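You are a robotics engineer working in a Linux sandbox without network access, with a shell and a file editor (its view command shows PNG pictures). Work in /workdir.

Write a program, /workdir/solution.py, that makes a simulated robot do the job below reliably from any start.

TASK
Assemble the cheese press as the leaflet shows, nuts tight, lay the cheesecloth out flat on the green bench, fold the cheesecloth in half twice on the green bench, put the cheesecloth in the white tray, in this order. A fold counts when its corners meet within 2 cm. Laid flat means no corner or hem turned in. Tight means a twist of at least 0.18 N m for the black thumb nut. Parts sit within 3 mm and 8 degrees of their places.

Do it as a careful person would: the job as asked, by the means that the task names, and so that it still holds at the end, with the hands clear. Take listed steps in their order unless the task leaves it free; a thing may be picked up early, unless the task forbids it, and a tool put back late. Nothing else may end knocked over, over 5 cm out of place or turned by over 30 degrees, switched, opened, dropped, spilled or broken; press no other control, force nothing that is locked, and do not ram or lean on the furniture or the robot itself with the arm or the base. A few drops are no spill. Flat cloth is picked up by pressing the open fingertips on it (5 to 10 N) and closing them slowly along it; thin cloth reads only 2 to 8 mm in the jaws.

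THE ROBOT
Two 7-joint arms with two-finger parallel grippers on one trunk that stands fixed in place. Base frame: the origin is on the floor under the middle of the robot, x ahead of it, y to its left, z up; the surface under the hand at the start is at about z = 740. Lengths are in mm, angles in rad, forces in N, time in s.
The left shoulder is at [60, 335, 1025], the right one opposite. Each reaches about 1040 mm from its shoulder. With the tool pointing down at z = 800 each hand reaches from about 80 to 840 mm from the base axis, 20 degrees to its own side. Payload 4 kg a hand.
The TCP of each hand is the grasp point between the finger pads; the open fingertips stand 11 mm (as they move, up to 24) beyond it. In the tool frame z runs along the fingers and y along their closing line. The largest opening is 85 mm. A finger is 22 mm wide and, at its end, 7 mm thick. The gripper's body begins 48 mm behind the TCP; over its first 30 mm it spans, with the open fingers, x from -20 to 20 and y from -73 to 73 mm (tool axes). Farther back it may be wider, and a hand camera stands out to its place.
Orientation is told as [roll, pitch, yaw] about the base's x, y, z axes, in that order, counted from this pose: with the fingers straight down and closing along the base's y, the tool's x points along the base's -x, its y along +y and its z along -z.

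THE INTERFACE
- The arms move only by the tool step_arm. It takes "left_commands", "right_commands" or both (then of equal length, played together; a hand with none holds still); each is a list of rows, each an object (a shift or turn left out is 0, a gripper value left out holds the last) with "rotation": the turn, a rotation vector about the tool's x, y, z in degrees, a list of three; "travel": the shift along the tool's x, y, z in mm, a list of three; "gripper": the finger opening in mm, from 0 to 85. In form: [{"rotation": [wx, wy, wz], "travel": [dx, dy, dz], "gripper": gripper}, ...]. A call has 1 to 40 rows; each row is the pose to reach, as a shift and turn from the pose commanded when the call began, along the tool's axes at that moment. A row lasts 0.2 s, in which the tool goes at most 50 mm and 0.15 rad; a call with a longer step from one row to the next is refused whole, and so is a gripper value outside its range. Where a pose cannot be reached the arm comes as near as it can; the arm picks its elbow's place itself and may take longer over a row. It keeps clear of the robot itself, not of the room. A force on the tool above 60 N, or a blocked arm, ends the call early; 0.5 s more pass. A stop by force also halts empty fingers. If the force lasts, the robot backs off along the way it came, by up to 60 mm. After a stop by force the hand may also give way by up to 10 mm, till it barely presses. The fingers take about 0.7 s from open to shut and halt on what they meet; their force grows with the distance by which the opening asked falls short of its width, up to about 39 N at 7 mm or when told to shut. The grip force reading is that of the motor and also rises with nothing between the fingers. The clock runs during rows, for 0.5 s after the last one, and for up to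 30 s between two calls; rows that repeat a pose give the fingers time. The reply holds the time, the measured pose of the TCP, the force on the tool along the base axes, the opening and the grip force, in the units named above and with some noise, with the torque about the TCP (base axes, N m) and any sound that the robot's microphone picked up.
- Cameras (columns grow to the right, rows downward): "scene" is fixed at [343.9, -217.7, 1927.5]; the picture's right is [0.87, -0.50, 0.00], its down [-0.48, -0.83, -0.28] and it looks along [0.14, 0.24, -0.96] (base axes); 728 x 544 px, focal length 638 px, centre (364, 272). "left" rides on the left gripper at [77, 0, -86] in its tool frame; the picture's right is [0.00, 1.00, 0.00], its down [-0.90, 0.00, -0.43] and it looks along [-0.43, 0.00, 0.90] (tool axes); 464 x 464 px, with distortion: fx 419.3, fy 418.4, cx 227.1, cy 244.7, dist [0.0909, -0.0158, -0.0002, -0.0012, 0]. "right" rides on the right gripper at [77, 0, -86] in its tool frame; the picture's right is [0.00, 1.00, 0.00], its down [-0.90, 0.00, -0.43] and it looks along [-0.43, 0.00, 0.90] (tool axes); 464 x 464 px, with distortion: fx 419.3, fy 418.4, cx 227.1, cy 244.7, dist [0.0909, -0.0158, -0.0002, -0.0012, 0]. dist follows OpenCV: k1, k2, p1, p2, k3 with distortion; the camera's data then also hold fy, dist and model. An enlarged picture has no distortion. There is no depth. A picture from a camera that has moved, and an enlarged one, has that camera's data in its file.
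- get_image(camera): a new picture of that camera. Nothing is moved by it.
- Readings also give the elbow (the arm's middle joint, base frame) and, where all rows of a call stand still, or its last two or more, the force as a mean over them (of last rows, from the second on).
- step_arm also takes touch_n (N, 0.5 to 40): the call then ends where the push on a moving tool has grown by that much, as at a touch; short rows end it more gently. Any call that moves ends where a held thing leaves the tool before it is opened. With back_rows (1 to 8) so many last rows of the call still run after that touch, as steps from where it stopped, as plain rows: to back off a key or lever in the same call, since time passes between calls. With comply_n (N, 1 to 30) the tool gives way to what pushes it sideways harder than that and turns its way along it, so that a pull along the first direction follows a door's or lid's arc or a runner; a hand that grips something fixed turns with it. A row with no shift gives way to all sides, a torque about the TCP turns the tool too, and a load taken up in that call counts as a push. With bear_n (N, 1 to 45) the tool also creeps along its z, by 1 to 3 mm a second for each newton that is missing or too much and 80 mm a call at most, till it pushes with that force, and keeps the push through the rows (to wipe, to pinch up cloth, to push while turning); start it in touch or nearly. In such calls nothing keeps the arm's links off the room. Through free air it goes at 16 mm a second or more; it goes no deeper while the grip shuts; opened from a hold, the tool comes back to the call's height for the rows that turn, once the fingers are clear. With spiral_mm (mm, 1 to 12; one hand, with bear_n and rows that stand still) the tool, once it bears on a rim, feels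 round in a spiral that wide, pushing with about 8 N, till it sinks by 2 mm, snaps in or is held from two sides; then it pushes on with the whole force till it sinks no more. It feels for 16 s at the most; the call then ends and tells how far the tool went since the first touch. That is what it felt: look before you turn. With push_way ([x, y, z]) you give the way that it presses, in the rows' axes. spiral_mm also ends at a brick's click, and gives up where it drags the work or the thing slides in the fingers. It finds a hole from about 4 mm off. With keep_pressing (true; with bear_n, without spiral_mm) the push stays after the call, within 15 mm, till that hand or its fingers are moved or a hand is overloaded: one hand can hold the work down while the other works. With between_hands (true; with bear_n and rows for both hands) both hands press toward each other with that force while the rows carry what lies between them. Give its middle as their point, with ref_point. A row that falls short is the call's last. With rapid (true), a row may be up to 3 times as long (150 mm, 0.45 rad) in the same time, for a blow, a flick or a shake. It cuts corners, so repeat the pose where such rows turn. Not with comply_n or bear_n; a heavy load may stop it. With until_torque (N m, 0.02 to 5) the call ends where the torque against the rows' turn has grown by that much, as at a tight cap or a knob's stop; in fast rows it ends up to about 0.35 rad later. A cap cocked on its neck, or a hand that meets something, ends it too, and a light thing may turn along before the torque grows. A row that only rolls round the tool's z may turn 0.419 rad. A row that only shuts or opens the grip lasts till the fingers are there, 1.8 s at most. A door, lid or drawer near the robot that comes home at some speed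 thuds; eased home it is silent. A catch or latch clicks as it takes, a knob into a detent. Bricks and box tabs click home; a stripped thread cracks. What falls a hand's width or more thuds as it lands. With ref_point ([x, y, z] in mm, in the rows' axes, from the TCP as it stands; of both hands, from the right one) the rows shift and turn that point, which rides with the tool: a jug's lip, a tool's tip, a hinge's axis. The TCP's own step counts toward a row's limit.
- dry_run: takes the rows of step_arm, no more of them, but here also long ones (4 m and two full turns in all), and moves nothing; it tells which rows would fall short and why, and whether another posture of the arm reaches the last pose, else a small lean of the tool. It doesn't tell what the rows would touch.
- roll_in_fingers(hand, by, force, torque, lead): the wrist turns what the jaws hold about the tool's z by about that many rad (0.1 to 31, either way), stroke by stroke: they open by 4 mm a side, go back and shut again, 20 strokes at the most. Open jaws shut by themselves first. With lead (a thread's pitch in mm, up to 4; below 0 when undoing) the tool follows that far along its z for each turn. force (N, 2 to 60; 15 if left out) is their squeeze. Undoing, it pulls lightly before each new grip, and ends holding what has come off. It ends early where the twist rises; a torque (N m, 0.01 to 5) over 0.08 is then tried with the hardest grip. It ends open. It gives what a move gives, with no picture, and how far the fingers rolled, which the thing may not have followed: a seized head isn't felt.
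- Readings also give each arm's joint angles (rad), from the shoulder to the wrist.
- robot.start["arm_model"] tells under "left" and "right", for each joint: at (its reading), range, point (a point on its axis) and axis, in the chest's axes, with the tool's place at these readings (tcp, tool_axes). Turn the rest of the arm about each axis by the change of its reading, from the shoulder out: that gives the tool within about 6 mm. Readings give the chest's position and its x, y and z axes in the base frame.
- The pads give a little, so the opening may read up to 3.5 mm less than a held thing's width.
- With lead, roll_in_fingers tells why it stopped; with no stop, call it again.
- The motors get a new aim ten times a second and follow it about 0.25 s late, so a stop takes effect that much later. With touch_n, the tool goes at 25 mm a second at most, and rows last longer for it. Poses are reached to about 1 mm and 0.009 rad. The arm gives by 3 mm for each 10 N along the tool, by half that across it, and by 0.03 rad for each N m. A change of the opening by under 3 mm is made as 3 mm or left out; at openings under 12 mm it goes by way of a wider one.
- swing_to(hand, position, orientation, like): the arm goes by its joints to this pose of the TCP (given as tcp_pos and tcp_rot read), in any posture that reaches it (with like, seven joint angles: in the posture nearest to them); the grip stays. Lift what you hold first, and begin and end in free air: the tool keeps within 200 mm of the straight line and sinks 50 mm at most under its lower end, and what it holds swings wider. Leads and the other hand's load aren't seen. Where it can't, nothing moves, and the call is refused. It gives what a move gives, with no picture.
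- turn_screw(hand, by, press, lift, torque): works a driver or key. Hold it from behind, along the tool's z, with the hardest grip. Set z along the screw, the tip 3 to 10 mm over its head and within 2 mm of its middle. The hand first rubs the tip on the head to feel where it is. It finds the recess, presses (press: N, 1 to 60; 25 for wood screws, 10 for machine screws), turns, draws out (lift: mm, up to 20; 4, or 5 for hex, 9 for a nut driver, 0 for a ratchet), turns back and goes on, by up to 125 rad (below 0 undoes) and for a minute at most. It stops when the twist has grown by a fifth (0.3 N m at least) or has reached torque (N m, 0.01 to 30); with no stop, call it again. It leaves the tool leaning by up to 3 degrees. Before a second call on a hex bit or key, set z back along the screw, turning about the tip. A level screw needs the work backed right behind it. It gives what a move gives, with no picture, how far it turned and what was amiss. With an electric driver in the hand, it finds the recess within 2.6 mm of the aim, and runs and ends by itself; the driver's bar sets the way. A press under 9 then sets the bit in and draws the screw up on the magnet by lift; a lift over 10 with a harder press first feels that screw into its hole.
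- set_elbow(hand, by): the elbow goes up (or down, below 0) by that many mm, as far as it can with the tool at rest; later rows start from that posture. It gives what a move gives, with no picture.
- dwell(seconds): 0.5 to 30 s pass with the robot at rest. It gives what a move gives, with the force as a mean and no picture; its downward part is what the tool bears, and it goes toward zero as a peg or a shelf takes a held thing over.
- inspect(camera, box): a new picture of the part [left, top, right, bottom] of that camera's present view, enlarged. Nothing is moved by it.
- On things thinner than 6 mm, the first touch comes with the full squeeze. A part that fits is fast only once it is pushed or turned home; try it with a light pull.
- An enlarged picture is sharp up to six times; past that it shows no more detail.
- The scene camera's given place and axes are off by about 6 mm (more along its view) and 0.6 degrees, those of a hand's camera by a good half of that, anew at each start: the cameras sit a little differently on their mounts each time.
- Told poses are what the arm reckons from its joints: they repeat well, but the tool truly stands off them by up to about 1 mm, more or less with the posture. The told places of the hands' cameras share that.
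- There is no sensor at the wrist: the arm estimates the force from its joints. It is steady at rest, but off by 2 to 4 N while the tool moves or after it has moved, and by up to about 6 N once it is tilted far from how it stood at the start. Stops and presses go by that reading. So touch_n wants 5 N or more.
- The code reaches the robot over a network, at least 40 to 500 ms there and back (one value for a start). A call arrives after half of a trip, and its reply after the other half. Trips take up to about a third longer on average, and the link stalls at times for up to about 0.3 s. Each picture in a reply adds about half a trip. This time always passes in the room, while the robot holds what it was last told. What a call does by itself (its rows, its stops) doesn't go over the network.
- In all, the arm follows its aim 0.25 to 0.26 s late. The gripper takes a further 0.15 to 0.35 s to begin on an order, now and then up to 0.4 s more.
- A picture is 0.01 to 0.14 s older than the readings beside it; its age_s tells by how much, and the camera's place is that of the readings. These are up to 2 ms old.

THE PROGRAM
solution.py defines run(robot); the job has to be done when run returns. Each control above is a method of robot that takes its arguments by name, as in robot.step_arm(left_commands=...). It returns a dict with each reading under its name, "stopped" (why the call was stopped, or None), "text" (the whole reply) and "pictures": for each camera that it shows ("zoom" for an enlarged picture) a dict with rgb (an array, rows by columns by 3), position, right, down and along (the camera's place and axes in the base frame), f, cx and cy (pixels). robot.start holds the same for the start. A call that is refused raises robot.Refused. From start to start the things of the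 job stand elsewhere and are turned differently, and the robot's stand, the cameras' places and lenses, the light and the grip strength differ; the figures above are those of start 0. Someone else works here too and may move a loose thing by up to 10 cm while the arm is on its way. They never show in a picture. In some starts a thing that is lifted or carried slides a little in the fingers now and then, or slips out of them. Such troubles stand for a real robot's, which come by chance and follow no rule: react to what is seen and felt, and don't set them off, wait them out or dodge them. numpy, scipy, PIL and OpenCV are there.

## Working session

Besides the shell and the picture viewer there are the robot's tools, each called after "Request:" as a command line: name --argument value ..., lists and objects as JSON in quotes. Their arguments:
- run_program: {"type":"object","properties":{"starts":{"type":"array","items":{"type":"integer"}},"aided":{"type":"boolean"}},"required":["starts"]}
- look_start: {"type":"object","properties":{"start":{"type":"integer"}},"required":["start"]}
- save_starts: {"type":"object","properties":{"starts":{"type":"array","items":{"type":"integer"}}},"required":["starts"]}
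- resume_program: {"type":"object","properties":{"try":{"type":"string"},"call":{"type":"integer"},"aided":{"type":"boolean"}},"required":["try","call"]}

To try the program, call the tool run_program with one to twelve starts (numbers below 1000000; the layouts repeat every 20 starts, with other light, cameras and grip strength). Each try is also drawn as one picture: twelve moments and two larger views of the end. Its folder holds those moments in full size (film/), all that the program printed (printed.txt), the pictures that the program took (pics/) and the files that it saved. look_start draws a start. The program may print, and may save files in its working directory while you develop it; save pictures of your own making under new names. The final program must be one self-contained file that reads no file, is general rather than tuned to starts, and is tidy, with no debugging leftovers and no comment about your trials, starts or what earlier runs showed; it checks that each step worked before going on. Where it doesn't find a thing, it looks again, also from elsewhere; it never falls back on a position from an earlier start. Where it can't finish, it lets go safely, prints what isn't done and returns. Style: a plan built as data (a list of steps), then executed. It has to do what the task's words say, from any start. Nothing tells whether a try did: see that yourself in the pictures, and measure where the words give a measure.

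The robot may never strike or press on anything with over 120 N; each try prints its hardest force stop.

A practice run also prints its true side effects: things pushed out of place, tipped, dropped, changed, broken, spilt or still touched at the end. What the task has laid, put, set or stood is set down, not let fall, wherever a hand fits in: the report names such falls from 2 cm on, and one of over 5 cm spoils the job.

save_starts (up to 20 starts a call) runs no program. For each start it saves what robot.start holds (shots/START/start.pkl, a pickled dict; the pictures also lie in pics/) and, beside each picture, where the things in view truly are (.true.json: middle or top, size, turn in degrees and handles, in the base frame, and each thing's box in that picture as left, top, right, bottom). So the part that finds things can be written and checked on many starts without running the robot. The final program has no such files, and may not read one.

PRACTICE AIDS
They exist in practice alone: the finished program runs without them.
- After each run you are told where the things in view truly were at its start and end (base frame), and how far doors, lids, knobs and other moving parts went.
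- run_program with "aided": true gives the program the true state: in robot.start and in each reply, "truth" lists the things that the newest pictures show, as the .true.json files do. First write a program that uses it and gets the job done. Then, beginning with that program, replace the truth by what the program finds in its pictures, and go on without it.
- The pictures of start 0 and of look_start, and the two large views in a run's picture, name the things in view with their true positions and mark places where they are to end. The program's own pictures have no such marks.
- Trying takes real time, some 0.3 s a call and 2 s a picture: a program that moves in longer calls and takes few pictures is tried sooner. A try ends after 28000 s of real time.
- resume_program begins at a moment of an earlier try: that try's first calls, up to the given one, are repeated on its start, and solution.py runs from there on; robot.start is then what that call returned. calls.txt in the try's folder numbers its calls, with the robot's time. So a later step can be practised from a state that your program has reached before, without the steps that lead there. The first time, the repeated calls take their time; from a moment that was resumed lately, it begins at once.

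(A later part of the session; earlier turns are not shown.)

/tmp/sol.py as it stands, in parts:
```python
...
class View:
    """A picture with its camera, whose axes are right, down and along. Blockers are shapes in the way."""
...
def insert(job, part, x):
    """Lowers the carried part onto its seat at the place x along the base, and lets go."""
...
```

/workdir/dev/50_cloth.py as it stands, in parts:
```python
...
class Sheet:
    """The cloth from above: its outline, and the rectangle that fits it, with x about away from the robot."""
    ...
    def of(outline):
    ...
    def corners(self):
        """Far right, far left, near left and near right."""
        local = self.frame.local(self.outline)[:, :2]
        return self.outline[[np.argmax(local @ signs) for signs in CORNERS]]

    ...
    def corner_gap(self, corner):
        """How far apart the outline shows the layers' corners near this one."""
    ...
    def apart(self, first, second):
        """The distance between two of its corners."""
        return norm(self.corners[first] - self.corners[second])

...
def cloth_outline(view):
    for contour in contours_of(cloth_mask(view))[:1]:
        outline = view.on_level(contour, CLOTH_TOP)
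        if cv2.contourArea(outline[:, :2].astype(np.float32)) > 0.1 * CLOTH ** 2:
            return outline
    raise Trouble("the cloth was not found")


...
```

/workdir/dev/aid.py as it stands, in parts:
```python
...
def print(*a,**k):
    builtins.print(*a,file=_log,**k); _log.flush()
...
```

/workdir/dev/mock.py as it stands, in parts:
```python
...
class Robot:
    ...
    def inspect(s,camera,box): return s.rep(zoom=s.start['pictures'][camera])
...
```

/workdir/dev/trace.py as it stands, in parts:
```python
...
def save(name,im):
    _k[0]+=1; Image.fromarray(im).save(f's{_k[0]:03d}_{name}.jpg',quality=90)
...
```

```bash
cd /workdir && ls runs/076_start20; cat dev/cs5.sh; dev/cs5.sh 076 130
```

```text
calls.txt
film
film.png
log.txt
pics
printed.txt
s01_z.pkl
s01_z.png
s02_z.pkl
s02_z.png
s03_z.pkl
s03_z.png
s04_z.pkl
s04_z.png
s05_zF0.pkl
s05_zF0.png
s06_zF0.pkl
s06_zF0.png
s07_zF1.pkl
s07_zF1.png
s08_z.pkl
s08_z.png
s09_zF2.pkl
s09_zF2.png
s10_zF2.pkl
s10_zF2.png
s11_zV.pkl
s11_zV.png
s12_zV.pkl
s12_zV.png
s13_zV.pkl
s13_zV.png
s14_z.pkl
s14_z.png
s15_zT.pkl
s15_zT.png
solution.py
#!/bin/bash
for d in $(ls -d /workdir/runs/$1* | sort -V); do echo "## $(basename $d) $(cat $d/log.txt | grep -v '^ L\|^ *q \|: *$\|stops so far[^|]*$\|^ tray' | grep -v "${3:-^NONE}" | cut -c1-${2:-100}| tr '\n' ';' | sed 's/, /,/g; s/  */ /g; s/approached as far as the arm can//g') $(grep -A12 Traceback $d/printed.txt | tail -4)"; done
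## 076_start10  g l1.5 r4.8;INSET 27;F0 [311,310] K [158,-155] [161,158] [-157,146] [-151,-162] 0.97; off [0,1]; bear l z1.8 f-0.5>10.2 r z1.4 f0.9>9.1; g l2.1 r2.1;F1 [156,319] miss [2,3,1] [-1,-1,1] gap [0,0]; off [-2,-1]; bear r z2.5 f0.8>7.1 l z2.7 f1.5>8.7; g r3.2 l3.6;F2 [158,159] SPREAD 10/11 x [-1,3,-1,-1] y [-6,0,1,4] z [1,8,9,1]; = 10/11 x[-1,3,-1,-1] y[-6,0,1,4];V 1; g r3.2; up 2.9; = 9/10 x[1,0,-2,1] y[-5,-1,1,4];V 2; g r4.4; up 4.4; = 9/10 x[1,0,-3,1] y[-4,0,0,5];V 3; g r6.1; up 2.9; = 9/10 x[2,0,-3,1] y[-4,-1,0,5];V 0; g r2.9;T [162,159] SPREAD 7/13 x [3,-4,-3,3] y [-1,1,-1,1] z [5,16,15,6];Done: the press is assembled and the folded cloth lies in the tray.; 
## 076_start11  g l1.9 r1.6;INSET 17;F0 [314,314] K [159,-157] [163,157] [-157,150] [-155,-162] 0.99; off [0,0]; bear l z2.2 f1.1>9.6 r z1.6 f0.3>9.9; g l1.9 r1.9;F1 [158,321] miss [-3,-3,1] [5,-4,-1] gap [6,7]; off [1,-2]; bear r z2.8 f-1.5>8.4 l z3.2 f1.8>9.0; g r3.5 l1.9;F2 [157,162] SPREAD 15/17 x [2,4,-7,0] y [-6,-1,5,2] z [1,6,9,1]; = 15/17 x[2,4,-7,0] y[-6,-1,5,2];V 3; g r5.1; up 2.9; = 15/17 x[4,2,-8,2] y[-5,-1,4,3];V 2; g r2.9; up 2.9; = 16/18 x[5,1,-8,3] y[-5,-2,4,3];V 1; g r3.2; up 2.9; = 16/17 x[5,-1,-8,3] y[-6,0,4,2];V 0; g r2.9;T [164,159] SPREAD 15/16 x [7,-5,-7,4] y [-4,3,1,0] z [5,13,12,5];Done: the press is assembled and the folded cloth lies in the tray.; 
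## 076_start14  g l1.6 r2.0;INSET 27;F0 [312,311] K [157,-157] [160,157] [-158,143] [-152,-164] 0.98; off [1,1]; bear l z0.9 f1.1>9.0 r z1.5 f0.2>10.1; g l1.6 r4.3;F1 [156,315] miss [-1,0,2] [3,-4,-1] gap [0,0];BAD the corners do not meet; off [2,0]; bear r z2.4 f0.3>7.3 l z1.9 f1.9>7.2; g r4.9 l2.3;F2 [161,157] SPREAD 16/20 x [4,1,-9,4] y [-7,0,4,3] z [1,11,12,2]; = 16/20 x[4,1,-9,4] y[-7,0,4,3];V 2; g r2.9; up 2.3; = 18/21 x[6,-1,-10,5] y[-6,-1,3,3];V 3; g r5.9; up 2.3; = 18/20 x[6,-1,-10,5] y[-6,1,3,3];V 0; g r2.9; up 2.9; = 17/20 x[6,-2,-9,6] y[-6,2,2,2];V 1; g r3.2;T [165,155] SPREAD 18/21 x [8,-5,-9,6] y [-4,2,1,1] z [5,17,16,7];Done: the press is assembled and the folded cloth lies in the tray.; 
## 076_start15  g l1.7 r2.0;INSET 17;F0 [314,313] K [162,-156] [161,157] [-158,148] [-146,-164] 0.99; off [0,1]; bear l z1.4 f-0.6>9.7 r z2.1 f1.1>9.9; g l2.0 r2.0;F1 [157,322] miss [-2,-5,0] [7,-8,-4] gap [0,11]; off [4,-3]; bear r z3.8 f-0.3>9.1 l z2.3 f-0.9>9.4; g r3.6 l2.0;F2 [158,159] SPREAD 16/18 x [5,3,-6,-2] y [-7,-1,4,3] z [1,7,9,4]; = 16/18 x[5,3,-6,-2] y[-7,-1,4,3];V 0; g r3.3; up 2.3; = 14/20 x[7,0,-7,0] y[-3,-6,3,6];V 3; g r3.6; up 3.6; = 14/20 x[7,-1,-6,1] y[-3,-6,2,6];V 2; g r4.0; up 4.0; = 14/19 x[7,-1,-6,0] y[-3,-5,2,6];V 1; g r3.3;T [162,157] SPREAD 13/18 x [7,-3,-6,1] y [-2,-1,1,2] z [5,17,17,8];Done: the press is assembled and the folded cloth lies in the tray.; 
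## 076_start17  g l2.0 r1.1;INSET 27;F0 [315,313] K [160,-158] [160,156] [-159,149] [-153,-164] 0.99; off [0,0]; bear l z1.4 f0.2>9.0 r z1.5 f0.7>8.8; g l1.5 r2.0;F1 [156,319] miss [-2,-3,0] [5,-6,0] gap [0,0]; off [0,-4]; bear r z3.2 f-2.3>10.1 l z2.6 f1.0>9.7; g r3.3 l4.0;F2 [159,160] SPREAD 17/17 x [6,1,-6,-1] y [-6,-3,6,2] z [1,3,1,1]; = 17/17 x[6,1,-6,-1] y[-6,-3,6,2];V 3; g r7.9; up 1.5; = 19/19 x[9,-4,-7,2] y[-3,-9,7,6];V 0; g r3.3; up 1.1; = 25/26 x[9,-4,-7,3] y[0,-16,8,8];V 1; g r5.9; up 1.5; = 37/37 x[10,-5,-8,4] y[3,-25,11,11];V 2; g r2.0;T [156,162] SPREAD 37/37 x [11,-4,-10,4] y [4,-26,11,11] z [5,7,9,6];Done: the press is assembled and the folded cloth lies in the tray.; 
## 076_start19  g l3.9 r2.8;INSET 17;F0 [311,308] K [159,-156] [161,158] [-155,146] [-152,-163] 0.97; off [0,1]; bear l z1.5 f-1.5>9.7 r z1.4 f-1.0>10.2; g l4.5 r2.0;F1 [156,317] miss [2,0,0] [1,-2,0] gap [0,0]; off [-1,-1]; bear r z2.7 f0.6>7.5 l z2.8 f-0.6>9.0; g r6.4 l3.6;F2 [157,161] SPREAD 18/19 x [6,3,-9,-1] y [-5,-2,4,2] z [2,6,9,1]; = 18/19 x[6,3,-9,-1] y[-5,-2,4,2];V 1; g r10.1; up 2.5; = 26/27 x[9,-1,-9,1] y[2,-17,5,9];V 0; g r8.1; up 1.7; = 30/30 x[9,-1,-9,1] y[4,-20,6,10];V 3; g r4.5; up 1.7; = 39/39 x[10,-2,-9,2] y[6,-27,8,13];V 2; g r6.7;T [157,170] SPREAD 38/38 x [10,-1,-11,1] y [4,-25,8,13] z [6,7,20,6];Done: the press is assembled and the folded cloth lies in the tray.; 
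## 076_start20  g l2.0 r2.0;INSET 27;F0 [313,312] K [160,-156] [160,157] [-158,147] [-153,-161] 0.99; off [0,1]; bear l z1.2 f0.9>8.4 r z0.7 f1.8>7.9; g l3.6 r1.6;F1 [151,317] miss [2,4,0] [2,-40,-9] gap [0,0];BAD the corners do not meet; off [19,1]; bear r z2.3 f0.1>9.0 l z1.6 f1.5>8.2; g r2.4 l3.2;F2 [161,160] SPREAD 47/48 x [-23,16,23,-16] y [1,0,10,-11] z [1,4,7,1]; = 47/48 x[-23,16,23,-16] y[1,0,10,-11];V 0; g r2.8; up 1.6; = 45/46 x[-22,17,22,-17] y[4,-8,12,-8];V 1; g r2.4; up 2.0; = 51/51 x[-21,15,21,-15] y[10,-27,19,-2];V 2; g r1.6; up 1.6; = 50/50 x[-20,13,22,-14] y[11,-28,20,-3];V 3; g r1.6;T [156,167] SPREAD 54/54 x [-15,6,15,-6] y [6,-35,18,11] z [5,7,11,5];Done: the press is assembled and the folded cloth lies in the tray.; 
## 076_start22  g l2.6 r2.0;INSET 27;F0 [313,312] K [160,-156] [159,158] [-157,147] [-153,-163] 0.99; off [0,1]; bear l z1.3 f0.7>8.6 r z1.2 f2.0>8.7; g l2.0 r2.0;F1 [157,320] miss [0,0,1] [5,-4,-1] gap [0,0]; off [1,-1]; bear r z2.3 f2.6>7.1 l z2.2 f0.0>8.5; g r4.0 l4.0;F2 [158,160] SPREAD 15/17 x [5,1,-6,1] y [-6,-2,4,4] z [1,6,9,1]; = 15/17 x[5,1,-6,1] y[-6,-2,4,4];V 1; g r5.9; up 3.3; = 15/18 x[6,-3,-7,3] y[-3,-7,4,6];V 2; g r4.0; up 3.6; = 20/21 x[7,-5,-7,5] y[-1,-10,4,7];V 3; g r4.0; up 3.6; = 20/21 x[8,-3,-8,4] y[-1,-11,3,8];V 0; g r3.3;T [163,155] SPREAD 24/27 x [11,-7,-11,6] y [-5,-6,5,6] z [5,9,18,5];Done: the press is assembled and the folded cloth lies in the tray.; 
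## 076_start23  g l1.6 r1.6;INSET 27;F0 [314,312] K [162,-155] [156,158] [-157,142] [-152,-161] 0.98; off [0,0]; bear l z0.8 f-1.2>9.6 r z1.3 f0.7>9.2; g l1.6 r2.0;F1 [157,321] miss [-1,-6,0] [7,-4,-1] gap [0,9]; off [0,-5]; bear r z3.0 f1.1>7.9 l z1.5 f-0.4>8.4; g r4.4 l2.0;F2 [165,163] SPREAD 135/136 x [62,55,-66,-50] y [-9,-8,34,-18] z [1,1,18,0]; = 135/136 x[62,55,-66,-50] y[-9,-8,34,-18];V 0; MISS ['right']; MISS ['right']; MISS ['right']; g r0.0;the right hand does not hold the cloth; = 136/138 x[62,54,-67,-49] y[-10,-8,35,-17];V 1; g r2.4; #113 step_arm: stopped in row 4 (right hand): the held thing left the tool; up 0.0; = 136/137 x[61,56,-68,-50] y[-8,-12,36,-17];V 2; MISS ['right']; MISS ['right']; MISS ['right']; g r0.0;the right hand does not hold the cloth; = 135/136 x[61,56,-68,-50] y[-5,-8,34,-22];V 3; MISS ['right']; MISS ['right']; MISS ['right']; g r0.0;put the cloth in the tray: the right hand does not hold the cloth;Not done: put the cloth in the tray; put the tray back in its place; 
## 076_start24  g l2.4 r2.0;INSET 17;F0 [314,313] K [159,-157] [160,156] [-158,147] [-152,-159] 0.98; off [0,1]; bear l z1.0 f1.4>10.1 r z1.3 f2.1>9.9; g l2.0 r2.0;F1 [157,321] miss [-1,-4,0] [4,-6,-1] gap [0,8]; off [3,-2]; bear r z2.3 f0.3>7.4 l z1.5 f0.9>9.0; g r4.1 l2.0;F2 [157,162] SPREAD 17/18 x [7,1,-4,-4] y [-8,-2,5,5] z [1,6,8,5]; = 17/18 x[7,1,-4,-4] y[-8,-2,5,5];V 2; g r7.7; up 2.0; = 17/19 x[9,-2,-6,-1] y[-5,-6,5,6];V 1; g r9.5; up 2.4; = 18/21 x[10,-1,-7,-2] y[-3,-9,4,8];V 0; g r8.3; up 1.2; = 22/22 x[10,-2,-7,-1] y[-2,-13,5,9];V 3; g r1.2;put the cloth in the tray: the right hand does not hold the cloth;Not done: put the cloth in the tray; put the tray back in its place; 
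## 076_start27  g l1.9 r4.9;INSET 17;F0 [313,311] K [159,-155] [160,158] [-158,147] [-151,-164] 0.99; off [-1,1]; bear l z1.4 f0.9>8.7 r z1.2 f0.3>10.1; g l2.4 r1.9;F1 [156,320] miss [-2,1,1] [2,-4,-1] gap [0,0]; off [2,0]; bear r z2.1 f1.1>7.2 l z2.6 f1.2>7.9; g r5.1 l3.2;F2 [154,159] SPREAD 17/18 x [2,4,-6,0] y [-9,-1,5,6] z [1,5,8,1]; = 17/18 x[2,4,-6,0] y[-9,-1,5,6];V 3; g r2.7; up 2.7; = 16/17 x[4,3,-8,1] y[-7,-1,3,5];V 2; g r2.7; up 2.7; = 16/18 x[5,2,-8,1] y[-7,-1,3,5];V 1; g r7.3; up 2.7; = 21/21 x[5,1,-7,1] y[-12,3,5,5];V 0; g r5.9;T [162,158] SPREAD 14/15 x [6,-3,-5,3] y [-7,2,2,2] z [5,11,10,5];Done: the press is assembled and the folded cloth lies in the tray.; 
## 076_start29  MISS ['left']; MISS ['left']; #21 step_arm: stopped in row 2 (left hand): the held thing left the tool; MISS ['left']; g l0.0 r2.0;lay the cloth out flat: the left hand does not hold the cloth; g l2.0 r2.0;INSET 17;F0 [308,308] K [165,-159] [151,154] [-154,154] [-150,-155] 0.95; off [0,0]; bear l z1.6 f0.3>10.3 r z1.6 f3.2>7.9; g l2.0 r2.0;F1 [156,325] miss [11,-27,0] [2,-11,-1] gap [0,0];BAD the corners do not meet; off [6,-13]; bear r z3.7 f1.4>7.6 l z2.9 f1.7>8.7; g r4.3 l2.9;F2 [157,160] SPREAD 45/45 x [-17,16,0,1] y [15,-16,1,0] z [1,1,11,10]; = 45/45 x[-17,16,0,1] y[15,-16,1,0];V 2; g r3.2; up 3.2; = 43/43 x[-15,16,-2,1] y[14,-17,3,0];V 1; g r3.2; up 2.9; = 42/42 x[-12,15,-3,0] y[15,-17,1,1];V 0; g r5.6; up 2.9; = 38/38 x[-11,14,-3,-1] y[12,-16,3,1];V 3; g r4.3;T [161,160] SPREAD 46/49 x [-5,15,-5,-5] y [20,-22,0,1] z [7,24,22,18];Done: the press is assembled and the folded cloth lies in the tray.; 
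```

```bash
cd /workdir && tail -22 runs/076_start15/calls.txt | cut -c1-200; cat dev/quick2.py; cat dev/cl4.py; cat dev/50_cloth.py
```

```text
127 295.3 s step_arm
128 296.7 s step_arm
129 298.0 s step_arm
130 301.8 s swing_to
131 301.8 s get_image
132 301.9 s inspect
133 302.3 s get_image
134 302.4 s inspect
135 307.2 s swing_to
136 308.5 s step_arm
137 309.9 s step_arm
138 311.2 s step_arm
139 313.0 s step_arm
140 315.7 s step_arm
141 317.7 s step_arm
142 323.0 s step_arm
143 324.6 s step_arm
144 325.9 s step_arm
145 327.2 s step_arm
146 329.8 s swing_to
147 329.9 s get_image
148 330.0 s inspect
def _fb(job):
    if 'mock' in os.getcwd(): job.base=Frame(vec(600,280,740)); return
    job.survey(); b=thing(LAST[0],'cheese press base')[0]
    job.base=Frame(at_height(b['centre'],BENCH),about_z(math.radians(b['yaw'])))
PLAN[0].action=_fb
LAST=[None]
_call2=Arms.call
def _keepreply(self,name,**k):
    r=_call2(self,name,**k)
    if r.get('pictures') and 'truth' in r: LAST[0]=r
    return r
Arms.call=_keepreply
def truecorners():
    c=thing(LAST[0],'cheesecloth') if LAST[0] else None; return np.array(c[0]['own_corners']) if c else np.zeros((4,3))
def spreadof(K): return '%d/%d'%tuple(round(max(norm((a-b)[:n]) for a in K for b in K)) for n in(2,3))
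def I(v): return np.rint(v).astype(int).tolist()
def zs(job,tag,cam='right'):
    r=job.arms.call('get_image',camera=cam); _k[0]+=1; Image.fromarray(r['pictures'][cam]['rgb']).save(f's{_k[0]:02d}_{tag}.png')
    pickle.dump((r['pictures'][cam],job.arms.tool(cam).p,job.arms.tool(cam).R,job.arms.gap(cam),job.mounts[cam],truecorners()),open(f's{_k[0]:02d}_{tag}.pkl','wb'))
import sys
def caller(n=2):
    f=sys._getframe(n); return f.f_code.co_name
CNT={}
TAG=['']
_zoom=Job.zoom
def _z(self,*a):
    v=_zoom(self,*a); _k[0]+=1; Image.fromarray(v.rgb).save(f's{_k[0]:02d}_z{TAG[0]}.png')
    pickle.dump((LAST[0] and LAST[0]['pictures'].get('zoom'),self.mounts['scene'],truecorners()),open(f's{_k[0]:02d}_z{TAG[0]}.pkl','wb')); return v
Job.zoom=_z
_see=see_cloth
SH=[None]
def see_cloth(job,closely=False):
    who=caller(); CNT[who]=CNT.get(who,0)+1
    t={('fold_once',1):'F0',('fold_once',2):'F1',('fold_again',2):'F2',('put_in_tray',2):'T'}.get((who,CNT[who]),''); TAG[0]=t
    s=_see(job,closely); K=truecorners(); SH[0]=s
    L=s.frame.local(K); c=thing(LAST[0],'cheesecloth') if LAST[0] else None
    if t=='F0': print('F0',I(s.size),'K',*[I(l[:2]) for l in L],c and c[0]['lies_open'])
    if t=='F1': print('F1',I(s.size),'miss',I((K[0]-K[3])@s.frame.R),I((K[1]-K[2])@s.frame.R),'gap',I([s.corner_gap(c) for c in s.corners[:2]]))
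    if t in('F2','T'):
        D=(K-K.mean(0))@s.frame.R; print(t,I(s.size),'SPREAD',spreadof(K),'x',I(D[:,0]),'y',I(D[:,1]),'z',I(K[:,2]-740))
    return s
_att=attempt
def attempt(job,name,action,*a):
    CNT.clear(); return _att(job,name,action,*a)
_ch=check_holding
def check_holding(job):
    print(' g',*[job.arms.gap(h) for h in job.pinched_at])
    if caller(3)=='fold_again': probe(job,'hang' if caller()=='fold_over' else 'held')
    _ch(job)
def probe(job,tag):
    zs(job,tag,'left'); D=SH[0].frame.local(truecorners())
    print(' ',tag,'x',I(D[:,0]),'y',I(D[:,1]),'z',I(D[:,2]+3))
_oa=open_along
def open_along(job,*a):
    if caller(3)=='fold_again': probe(job,'down')
    _oa(job,*a)
_lf=Lane.find
def _find(self,job):
    r=_lf(self,job); print(' L',I(r[0].p[:2]),round(math.degrees(r[0].yaw)),round(r[1])); return r
Lane.find=_find


# ---------------------------------------------------------------- the cloth: seeing it

CLOTH = 310.0
CLOTH_TOP = BENCH + 3
CORNERS = ((1, -1), (1, 1), (-1, 1), (-1, -1))


@dataclass
class Sheet:
    """The cloth from above: its outline, and the rectangle that fits it, with x about away from the robot."""
    outline: np.ndarray
    frame: Frame
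    size: np.ndarray

    @staticmethod
    def of(outline):
        yaw = wrap(math.radians(cv2.minAreaRect(outline[:, :2].astype(np.float32))[2]), PI / 2)
        frame = Frame(outline.mean(axis=0), about_z(yaw))
        for _ in range(3):
            local, turns, ends = frame.local(outline), [], []
            for axis in (0, 1):
                across = local[:, 1 - axis]
                middle = np.abs(across) < 0.8 * np.percentile(np.abs(across), 90)
                for side in (-1, 1):
                    edge = middle & (local[:, axis] * side > 0)
                    slope, end = np.polyfit(across[edge], local[edge, axis], 1)
                    turns.append((slope if axis else -slope, edge.sum()))
                    ends.append(end)
            ends = np.reshape(ends, (2, 2))
            turn = np.average([turn for turn, _ in turns], weights=[count ** 2.0 for _, count in turns])
            frame = frame @ Frame(vec(*ends.mean(axis=1), 0), about_z(turn))
        return Sheet(outline, frame, ends[:, 1] - ends[:, 0])

    @property
    def corners(self):
        """Far right, far left, near left and near right."""
        local = self.frame.local(self.outline)[:, :2]
        return self.outline[[np.argmax(local @ signs) for signs in CORNERS]]

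    def span(self, axis, place):
        """The two ends of the cloth along one of its axes, on the line that is this far from its middle."""
        local = self.frame.local(self.outline)
        halves = [local[local[:, axis] * side > 0] for side in (-1, 1)]
        misses = [np.abs(half[:, 1 - axis] - place) for half in halves]
        return [self.frame.place(half[miss < miss.min() + 15].mean(axis=0)) for half, miss in zip(halves, misses)]

    def hems(self, corner):
        """The directions of the two edges that leave this corner."""
        offsets = self.outline - corner
        distance = np.linalg.norm(offsets, axis=1)
        ways = (offsets / np.maximum(distance, 1)[:, None])[(distance > 15) & (distance < 42)]
        sides = np.cross(ways.mean(axis=0), ways)[:, 2] > 0
        return unit(ways[sides].mean(axis=0)), unit(ways[~sides].mean(axis=0))

    def corner_gap(self, corner):
        """How far apart the outline shows the layers' corners near this one."""
        line = ndimage.gaussian_filter1d(self.outline[:, :2], 1.5, axis=0, mode="wrap")
        step = max(1, round(3 / np.linalg.norm(np.diff(line, axis=0), axis=1).mean()))
        ways = np.arctan2(*(np.roll(line, -step, axis=0) - line).T)
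        bend = wrap(ways - np.roll(ways, step))
        bend *= np.sign(bend.sum())
        sharp = (bend > 0.45) & (bend == ndimage.maximum_filter1d(bend, 2 * step + 1, mode="wrap"))
        tips = line[sharp & (np.linalg.norm(line - corner[:2], axis=1) < 55)]
        return max((norm(a - b) for a in tips for b in tips), default=0.0)

    def measures(self, size, tolerance):
        return np.abs(self.size - size).max() < tolerance

    def apart(self, first, second):
        """The distance between two of its corners."""
        return norm(self.corners[first] - self.corners[second])

    def between(self, first, second):
        """The point midway between two of its corners."""
        return self.corners[[first, second]].mean(axis=0)

    def lies_flat(self, tolerance):
        dent = (self.size / 2 - np.abs(self.frame.local(self.outline)[:, :2])).min(axis=1).max()
        return (np.all(self.size > CLOTH - tolerance) and dent < tolerance + 11
                and min(self.apart(0, 2), self.apart(1, 3)) > CLOTH * math.sqrt(2) - 2 * tolerance - 5
                and all(np.dot(*self.hems(corner)) > -0.42 for corner in self.corners))


def cloth_mask(view):
    tints = view.bench_tints(1.2)
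    return cleaned((tints[..., 1] < -0.15) & (-tints[..., 1] > 0.62 * tints[..., 0]) & (tints[..., 2] > -0.6), 5)


def cloth_outline(view):
    for contour in contours_of(cloth_mask(view))[:1]:
        outline = view.on_level(contour, CLOTH_TOP)
        if cv2.contourArea(outline[:, :2].astype(np.float32)) > 0.1 * CLOTH ** 2:
            return outline
    raise Trouble("the cloth was not found")


def see_cloth(job, closely=False):
    """The cloth as the scene camera shows it. A closer look with the left hand first corrects that camera."""
    rough = cloth_outline(job.survey())
    low, high = rough.min(axis=0), rough.max(axis=0)
    view = job.zoom((low + high) / 2, *((high - low)[:2] / 2 + 30))
    if closely:
        sheet = Sheet.of(cloth_outline(view))
        yaw = nearest_yaw(sheet.frame.yaw, easy_yaw("left", sheet.frame.p), PI / 2)
        above = Pose(at_height(sheet.frame.p + along(yaw) * 60, 1070), yaw, 0.44 * np.cross(UP, along(yaw)))
        job.arms.swing("left", within_reach("left", above))
        job.arms.grip("left", 0)
        nearby = Sheet(cloth_outline(job.look("left")), sheet.frame, sheet.size)
        for pixel, seen, true in zip(job.scene.pixels(sheet.corners), sheet.corners, nearby.corners):
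            if norm(seen - true) < 25:
                job.add_landmark(job.scene.on_level(pixel, CLOTH_TOP), true)
        view.remount(job.mounts["scene"])
        job.arms.park()
    return Sheet.of(cloth_outline(view))


@dataclass
class Lane:
    """The bench that a move needs: how far it goes each way from the cloth's middle, and where that is best.

    hands are (x, y, radius) discs in which a hand comes down lower than the press stands.
    """
    back: float
    ahead: float
    left: float
    right: float
    wanted: np.ndarray
    hands: tuple

    def find(self, job):
        """The frame near the wanted place that has most bare bench round the lane, and how much that is."""
        room = job.room(cv2.dilate(cloth_mask(job.overview), np.ones((7, 7), np.uint8)))
        press = np.min([np.linalg.norm(GROUND - job.base.place(vec(x, 0, 0)), axis=-1) for x in range(-80, 81, 20)], axis=0) - 18
        spots = [(room, x, y, 0) for x in np.linspace(-self.back, self.ahead, 25) for y in (-self.right, self.left)]
        spots += [(room, x, y, 0) for x in (-self.back, 0, self.ahead) for y in np.linspace(-self.right, self.left, 25)]
        spots += [(press, *disc) for disc in self.hands]
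        distance = np.linalg.norm(GROUND - at_height(self.wanted, BENCH), axis=-1)
        choices = []
        for yaw in np.radians(np.arange(-20, 21, 4)):
            spare = np.min([ndimage.shift(free, -(about_z(yaw) @ vec(x, y, 0))[:2] / GRID, order=0, cval=-50) - radius
                            for free, x, y, radius in spots], axis=0)
            rating = np.minimum(spare, 16) - 0.0008 * distance ** 2 - 12 * abs(yaw)
            best = np.unravel_index(rating.argmax(), rating.shape)
            choices.append((rating[best], Frame(GROUND[best], about_z(yaw)), spare[best]))
        return max(choices, key=lambda choice: choice[0])[1:]


# ---------------------------------------------------------------- the cloth: holding it

TIP = fingertip(0)
EASE = 14.0


def tips_at(hand, point, yaw, lean=np.zeros(3)):
    """The pose in which the shut fingertips are at the point, leaning more if the arm needs that."""
    lean = within_reach(hand, Pose(point + turned(lean) @ UP * TIP, yaw, lean)).lean
    return Pose(point + turned(lean) @ UP * TIP, yaw, lean)


@dataclass
class Nip:
    """A hand's place at a ridge of cloth: where its shut fingertips are, and which way is out across the ridge.

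    camera is 1 or -1 for the way along the ridge that the hand's camera is on; splay leans the wrist that way.
    """
    point: np.ndarray
    out: float
    camera: float
    splay: float = 0.0

    @property
    def ridge(self):
        return along(self.out + self.camera * PI / 2)

    def pose(self, hand, roll=0.0):
        """With a roll, the wrist leans inward across the ridge."""
        yaw = nearest_yaw(heading(self.ridge) + PI, easy_yaw(hand, self.point))
        lean = turned(np.cross(along(self.out), UP) * roll) @ turned(np.cross(UP, self.ridge) * self.splay)
        level = Pose.of(Frame(self.point, lean @ about_z(yaw) @ FINGERS_DOWN), yaw)
        return tips_at(hand, self.point, level.yaw, level.lean)

    def opened(self, hand, gap):
        """The pose in which the lowest edges of the open fingers are at the nip's height."""
        pose = self.pose(hand)
        return pose.shifted(UP * 11 * math.sin(norm(pose.lean)) + pose.frame.R[:, 2] * (TIP - fingertip(gap)))

    def moved(self, outward=0.0, up=0.0):
        return Nip(self.point + along(self.out) * outward + UP * up, self.out, self.camera, self.splay)

    def toward(self, other, share):
        return Nip(self.point + (other.point - self.point) * share, self.out + wrap(other.out - self.out) * share,
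                   self.camera, self.splay + (other.splay - self.splay) * share)


def posed(nips, outward=0.0, up=0.0, roll=0.0):
    return {hand: nip.moved(outward, up).pose(hand, roll) for hand, nip in nips.items()}


def carry(job, *stages, **options):
    """Moves the hands together through stages, each of which has a pose for every one of them."""
    job.arms.move_both({hand: [stage[hand] for stage in stages] for hand in stages[0]}, **options)


def come_over(job, poses, opening):
    """Brings the hands through free air to a little above these poses."""
    arms = job.arms
    middle = np.mean([pose.p for pose in poses.values()], axis=0)
    for hand in sorted(poses, key=lambda hand: -poses[hand].p[0]):
        if norm((arms.aim[hand].p - poses[hand].p)[:2]) > 200:
            arms.rise(TRAVEL_Z, [hand])
            aside = poses[hand].shifted(unit(at_height(poses[hand].p - middle, 0)) * 30)
            try:
                arms.swing(hand, within_reach(hand, aside.at(TRAVEL_Z)))
            except Trouble:
                arms.travel(hand, within_reach(hand, aside.at(TRAVEL_Z)))
    carry(job, {hand: pose.shifted(UP * 60) for hand, pose in poses.items()}, grip=opening)


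def gather(job, nips, opening, force, sweep=False, thickness=0.0, rise=0.0):
    """Presses the open fingers on the cloth and shuts them slowly. For the last of the way, they no longer press.

    With sweep the inner finger stays put. The hand rolls so that it stands higher than the outer one by thickness,
    and the outer one goes up by rise on its way.
    """
    def pose(hand, gap, reach):
        step = thickness - rise * np.clip((EASE + 9 - gap) / 9, 0, 1)
        shut = nips[hand].moved((gap - opening) / 2 * sweep, thickness - step / 2).pose(hand, -step / (gap + 7))
        return shut.shifted(UP * 11 * math.sin(norm(shut.lean)) * (rise == 0) + shut.frame.R[:, 2] * (TIP - reach))

    arms, reach = job.arms, fingertip(opening)
    touch = {hand: pose(hand, opening, reach) for hand in nips}
    come_over(job, touch, opening)
    carry(job, *({hand: touch[hand].shifted(UP * up) for hand in nips} for up in (40, 8, 4, 1)), grip=opening)
    bear_down(job, nips, force)
    gaps = [*np.linspace(opening, EASE, math.ceil((opening - EASE) / (3.5 if rise else 6)) + 1)[1:], EASE, EASE, EASE]
    arms.play({hand: [pose(hand, gap, 0.3 * reach + 0.7 * fingertip(gap + 6)).shifted(arms.aim[hand].p - touch[hand].p)
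                      for gap in gaps] for hand in nips}, gaps, bear_n=force)
    job.pinched_at.update(touch)
    relief = 1.5 if sweep else 0.3 * (force - 3)
    arms.play({hand: [arms.aim[hand].shifted(UP * relief)] * 6 for hand in nips}, [EASE, EASE, 0, 0, 0, 0])


def holds_cloth(job, hand):
    return 0.7 < job.arms.gap(hand) < 16


def check_holding(job):
    for hand in job.pinched_at:
        if not holds_cloth(job, hand):
            raise Trouble(f"the {hand} hand does not hold the cloth")


def scoop(job, nips, opening, force, outside, thickness=0.0, rise=0.0):
    """One finger pins the cloth and the other, from outside the edge, pushes the edge up against it. Returns the holds.

    A hand that stays empty tries again, while the other holds on.
    """
    empty = list(nips)
    for deeper in (0.0, 1.2, 2.0):
        gather(job, {hand: nips[hand].moved(outside - opening / 2) for hand in empty}, opening, force, True, thickness + deeper, rise)
        empty = [hand for hand in empty if not holds_cloth(job, hand)]
        if not empty:
            break
        lift_off(job, empty)
    check_holding(job)
    return {hand: nip.moved(outside - opening + EASE / 2) for hand, nip in nips.items()}


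def open_along(job, ways, opening):
    """Opens the fingers while each hand moves its way by half the opening."""
    arms = job.arms
    gaps = [*np.linspace(EASE, opening, math.ceil((opening - EASE) / 8) + 1), opening]
    arms.play({hand: [arms.aim[hand].shifted(way * gap / 2) for gap in gaps] for hand, way in ways.items()}, gaps)
    job.pinched_at = {}


def lift_off(job, hands=HANDS, by=34.0):
    arms = job.arms
    carry(job, {hand: within_reach(hand, arms.aim[hand].shifted(UP * by)) for hand in hands}, speed=100)


def bear_down(job, hands, force):
    job.arms.play({hand: [job.arms.aim[hand]] * 4 for hand in hands}, bear_n=force)


def press_at(job, poses, opening, force):
    """Brings the fingertips down on the cloth in these poses."""
    come_over(job, poses, opening)
    carry(job, *({hand: pose.shifted(UP * up) for hand, pose in poses.items()} for up in (30, 16, 8, 3)), grip=opening)
    bear_down(job, poses, force)


def wipe_outward(job, nips, first, last, force=6.0):
    """The fingers press at the nips, open by first. The inner one stays there while the outer one wipes outward."""
    def pose(hand, gap):
        return nips[hand].moved((gap - first) / 2).opened(hand, gap)

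    arms = job.arms
    bear_down(job, nips, force)
    start = max(first + 6, 13)
    gaps = [*np.linspace(start, last, math.ceil((last - start) / 6) + 1)] + [last] * 2
    arms.play({hand: [pose(hand, gap).shifted(arms.aim[hand].p - pose(hand, first).p) for gap in gaps] for hand in nips},
              gaps, bear_n=force)
    lift_off(job, nips)
```

View /workdir/runs/076_start15/film.png

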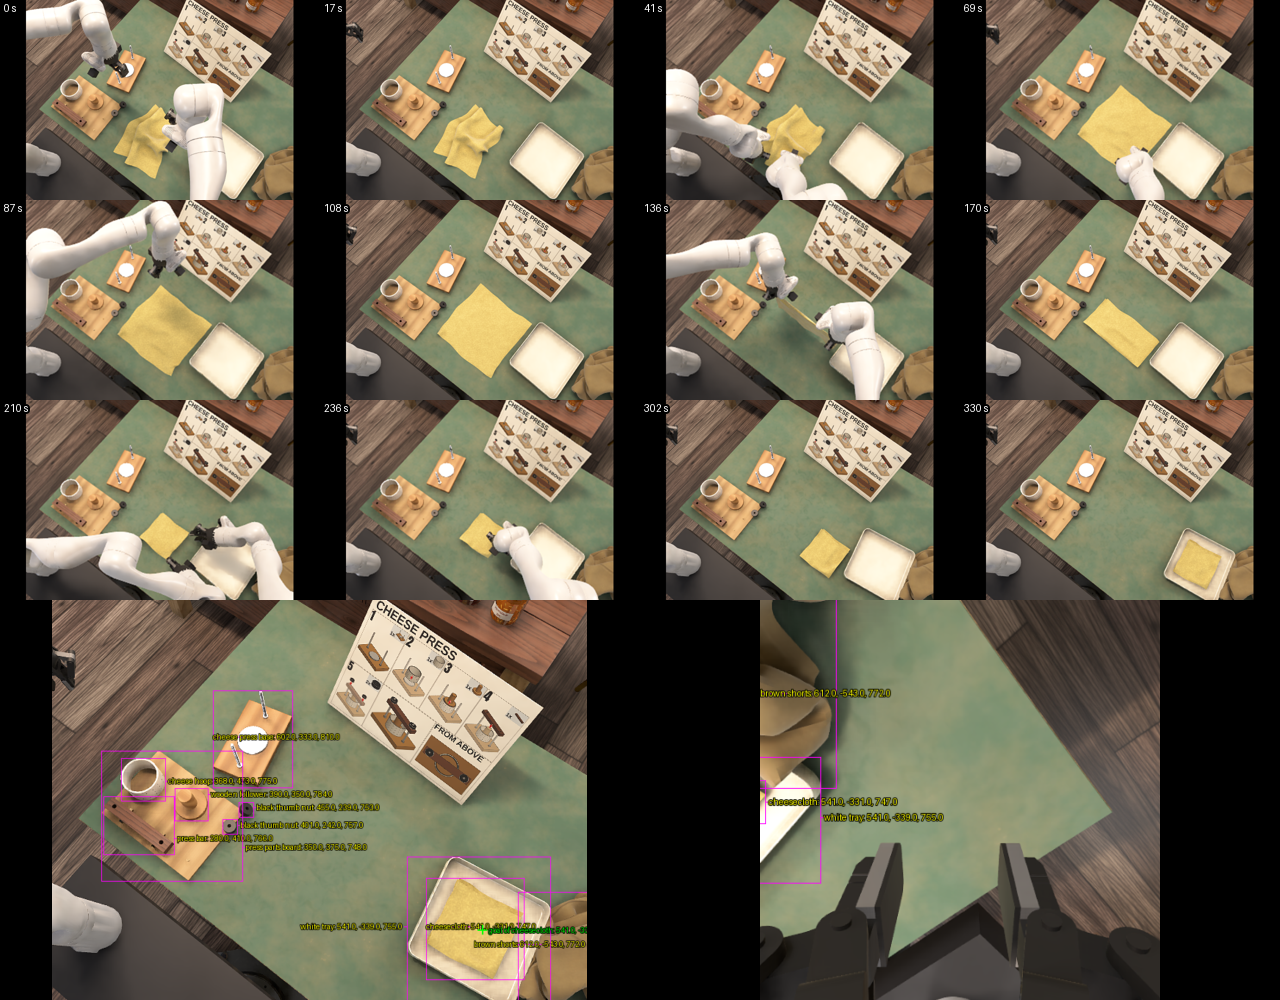

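```bash
cd /workdir && for r in 070 071 072 073 074 075 076; do for d in $(ls -d runs/${r}_* | head -12); do echo "$d $(stat -c %y $d/solution.py | cut -c12-19) $(stat -c %y $d/calls.txt | cut -c12-19) $(tail -1 $d/calls.txt | cut -c1-40)"; done; done | tail -50; nproc
```

```text
runs/072_start18 11:25:04 00:00:00 99 247.2 s get_image
runs/072_start19 11:25:04 00:00:00 129 324.6 s get_image
runs/072_start22 11:25:03 00:00:00 109 269.4 s get_image
runs/072_start25 11:26:01 00:00:00 115 264.1 s get_image
runs/072_start26 11:24:57 00:00:00 122 276.2 s inspect
runs/072_start32 11:25:04 00:00:00 122 302.2 s inspect
runs/072_start73 11:25:03 00:00:00 112 275.7 s inspect
runs/073_start18 11:47:46 00:00:00 129 280.5 s get_image
runs/073_start19 11:46:29 00:00:00 166 392.5 s inspect
runs/073_start22 11:46:28 00:00:00 171 426.5 s inspect
runs/073_start25 11:46:29 00:00:00 153 334.0 s inspect
runs/073_start26 11:46:23 00:00:00 134 285.8 s get_image
runs/073_start32 11:46:29 00:00:00 152 360.9 s inspect
runs/073_start73 11:46:28 00:00:00 119 270.2 s inspect
runs/074_start18 12:23:40 00:00:00 252 630.8 s inspect
runs/074_start19 12:24:46 00:00:00 160 424.5 s inspect
runs/074_start205 12:24:44 00:00:00 231 719.5 s swing_to
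runs/074_start21 12:24:43 00:00:00 163 426.0 s inspect
runs/074_start219 12:24:44 00:00:00 247 752.0 s swing_to
runs/074_start22 12:23:40 00:00:00 179 475.8 s get_image
runs/074_start23 12:24:46 00:00:00 114 299.9 s swing_to
runs/074_start24 12:23:39 00:00:00 128 362.1 s inspect
runs/074_start26 12:23:37 00:00:00 186 425.9 s step_arm
runs/074_start27 12:24:42 00:00:00 163 396.8 s inspect
runs/074_start28 12:23:40 00:00:00 143 358.0 s inspect
runs/074_start73 12:23:40 00:00:00 128 316.6 s inspect
runs/075_start10 13:08:03 00:00:00 173 437.9 s inspect
runs/075_start11 13:09:02 00:00:00 174 428.9 s inspect
runs/075_start14 13:08:02 00:00:00 167 424.2 s step_arm
runs/075_start15 13:08:01 00:00:00 213 501.7 s inspect
runs/075_start16 13:08:03 00:00:00 225 617.7 s inspect
runs/075_start17 13:09:06 00:00:00 174 401.2 s inspect
runs/075_start18 13:08:03 00:00:00 141 367.4 s get_image
runs/075_start20 13:09:03 00:00:00 174 428.5 s inspect
runs/075_start21 13:09:01 00:00:00 194 490.1 s get_image
runs/075_start22 13:09:01 00:00:00 182 497.0 s get_image
runs/075_start26 13:07:59 00:00:00 220 513.7 s get_image
runs/075_start29 13:08:59 00:00:00 203 557.3 s step_arm
runs/076_start10 13:42:28 00:00:00 148 348.2 s inspect
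runs/076_start11 13:42:30 00:00:00 148 357.1 s inspect
runs/076_start14 13:41:02 00:00:00 139 335.0 s inspect
runs/076_start15 13:41:02 00:00:00 148 330.0 s inspect
runs/076_start17 13:41:04 00:00:00 148 336.0 s inspect
runs/076_start19 13:41:03 00:00:00 168 403.1 s get_image
runs/076_start20 13:42:28 00:00:00 148 351.3 s inspect
runs/076_start22 13:42:28 00:00:00 168 431.9 s get_image
runs/076_start23 13:41:03 00:00:00 168 383.3 s step_arm
runs/076_start24 13:42:28 00:00:00 134 339.5 s step_arm
runs/076_start27 13:41:04 00:00:00 168 383.7 s get_image
runs/076_start29 13:42:30 00:00:00 180 443.3 s inspect
2
```

```bash
cd /workdir && python3 - <<'E'
from PIL import Image, ImageDraw
import glob,os
rows=[]
for s in (15,10,27,11):
    fs=sorted(glob.glob(f'runs/076_start{s}/pics/*scene*.png'))[-8:]
    rows.append([(os.path.basename(f),Image.open(f).crop((290,280,728,544)).resize((219,132))) for f in fs])
W=Image.new('RGB',(219*8,132*4))
d=ImageDraw.Draw(W)
for j,r in enumerate(rows):
    for i,(n,im) in enumerate(r):
        W.paste(im,(219*i,132*j)); d.text((219*i+2,132*j+2),n,fill='red')
W.save('v/a.png')
E
grep -n "stopped\|#" runs/076_start15/log.txt | head; sed -n 60,100p runs/076_start15/calls.txt | tr '\n' ';'
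python3 - <<'E'
import sys,pickle,glob
sys.path.insert(0,'/workdir')
import numpy as np
src=''.join(open(f).read() for f in sorted(glob.glob('/workdir/dev/[1-9][0-9]_*.py')))
exec(src)
import inspect
print(inspect.signature(View.__init__))
for s in [20,29,10,11,14,15,17,19,23,24,22,27]:
    f=glob.glob(f'/workdir/runs/076_start{s}/s*_zF1.pkl')[0]
    pic,mount,K=pickle.load(open(f,'rb'))
    try:
        v=View(pic,mount)
    except Exception as e:
        print(e); break
    st=Sheet.of(cloth_outline(v))
    print(s,st.size.round(1),round(st.apart(0,3),1),round(st.apart(1,2),1),[round(st.corner_gap(c)) for c in st.corners[:2]])
E
```

```text
60 135.7 s step_arm;61 137.9 s step_arm;62 143.2 s step_arm;63 145.2 s step_arm;64 147.4 s step_arm;65 149.6 s step_arm;66 159.2 s swing_to;67 169.7 s swing_to;68 169.7 s get_image;69 169.8 s inspect;70 170.3 s get_image;71 170.4 s inspect;72 175.8 s swing_to;73 183.3 s swing_to;74 184.8 s step_arm;75 186.1 s step_arm;76 187.5 s step_arm;77 192.0 s step_arm;78 198.6 s step_arm;79 200.8 s step_arm;80 202.9 s step_arm;81 207.1 s step_arm;82 208.4 s step_arm;83 209.6 s step_arm;84 211.2 s step_arm;85 218.3 s swing_to;86 221.8 s swing_to;87 221.8 s get_image;88 222.0 s inspect;89 222.4 s get_image;90 222.5 s inspect;91 227.0 s swing_to;92 228.4 s step_arm;93 229.7 s step_arm;94 231.1 s step_arm;95 233.3 s step_arm;96 236.1 s step_arm;97 237.4 s step_arm;98 238.6 s step_arm;99 240.1 s step_arm;100 241.5 s step_arm;(self, picture, mount=array([0., 0., 0., 0., 0., 0.]), blockers=())
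20 [151.  317.2] 126.4 137.3 [0, 0]
29 [156.3 325.1] 153.0 140.1 [0, 0]
10 [155.9 318.6] 147.9 159.7 [0, 0]
11 [157.8 320.9] 151.1 160.2 [6, 7]
14 [155.9 314.7] 137.0 159.0 [0, 0]
15 [157.2 321.8] 151.0 153.9 [0, 11]
17 [156.5 319.1] 153.3 157.2 [0, 0]
19 [155.7 317. ] 152.4 158.8 [0, 0]
23 [157.4 321.2] 153.1 157.9 [0, 9]
24 [157.2 320.7] 150.1 155.4 [0, 8]
22 [157.1 319.5] 150.6 155.8 [0, 0]
27 [156.5 320.4] 150.7 158.0 [0, 0]
```

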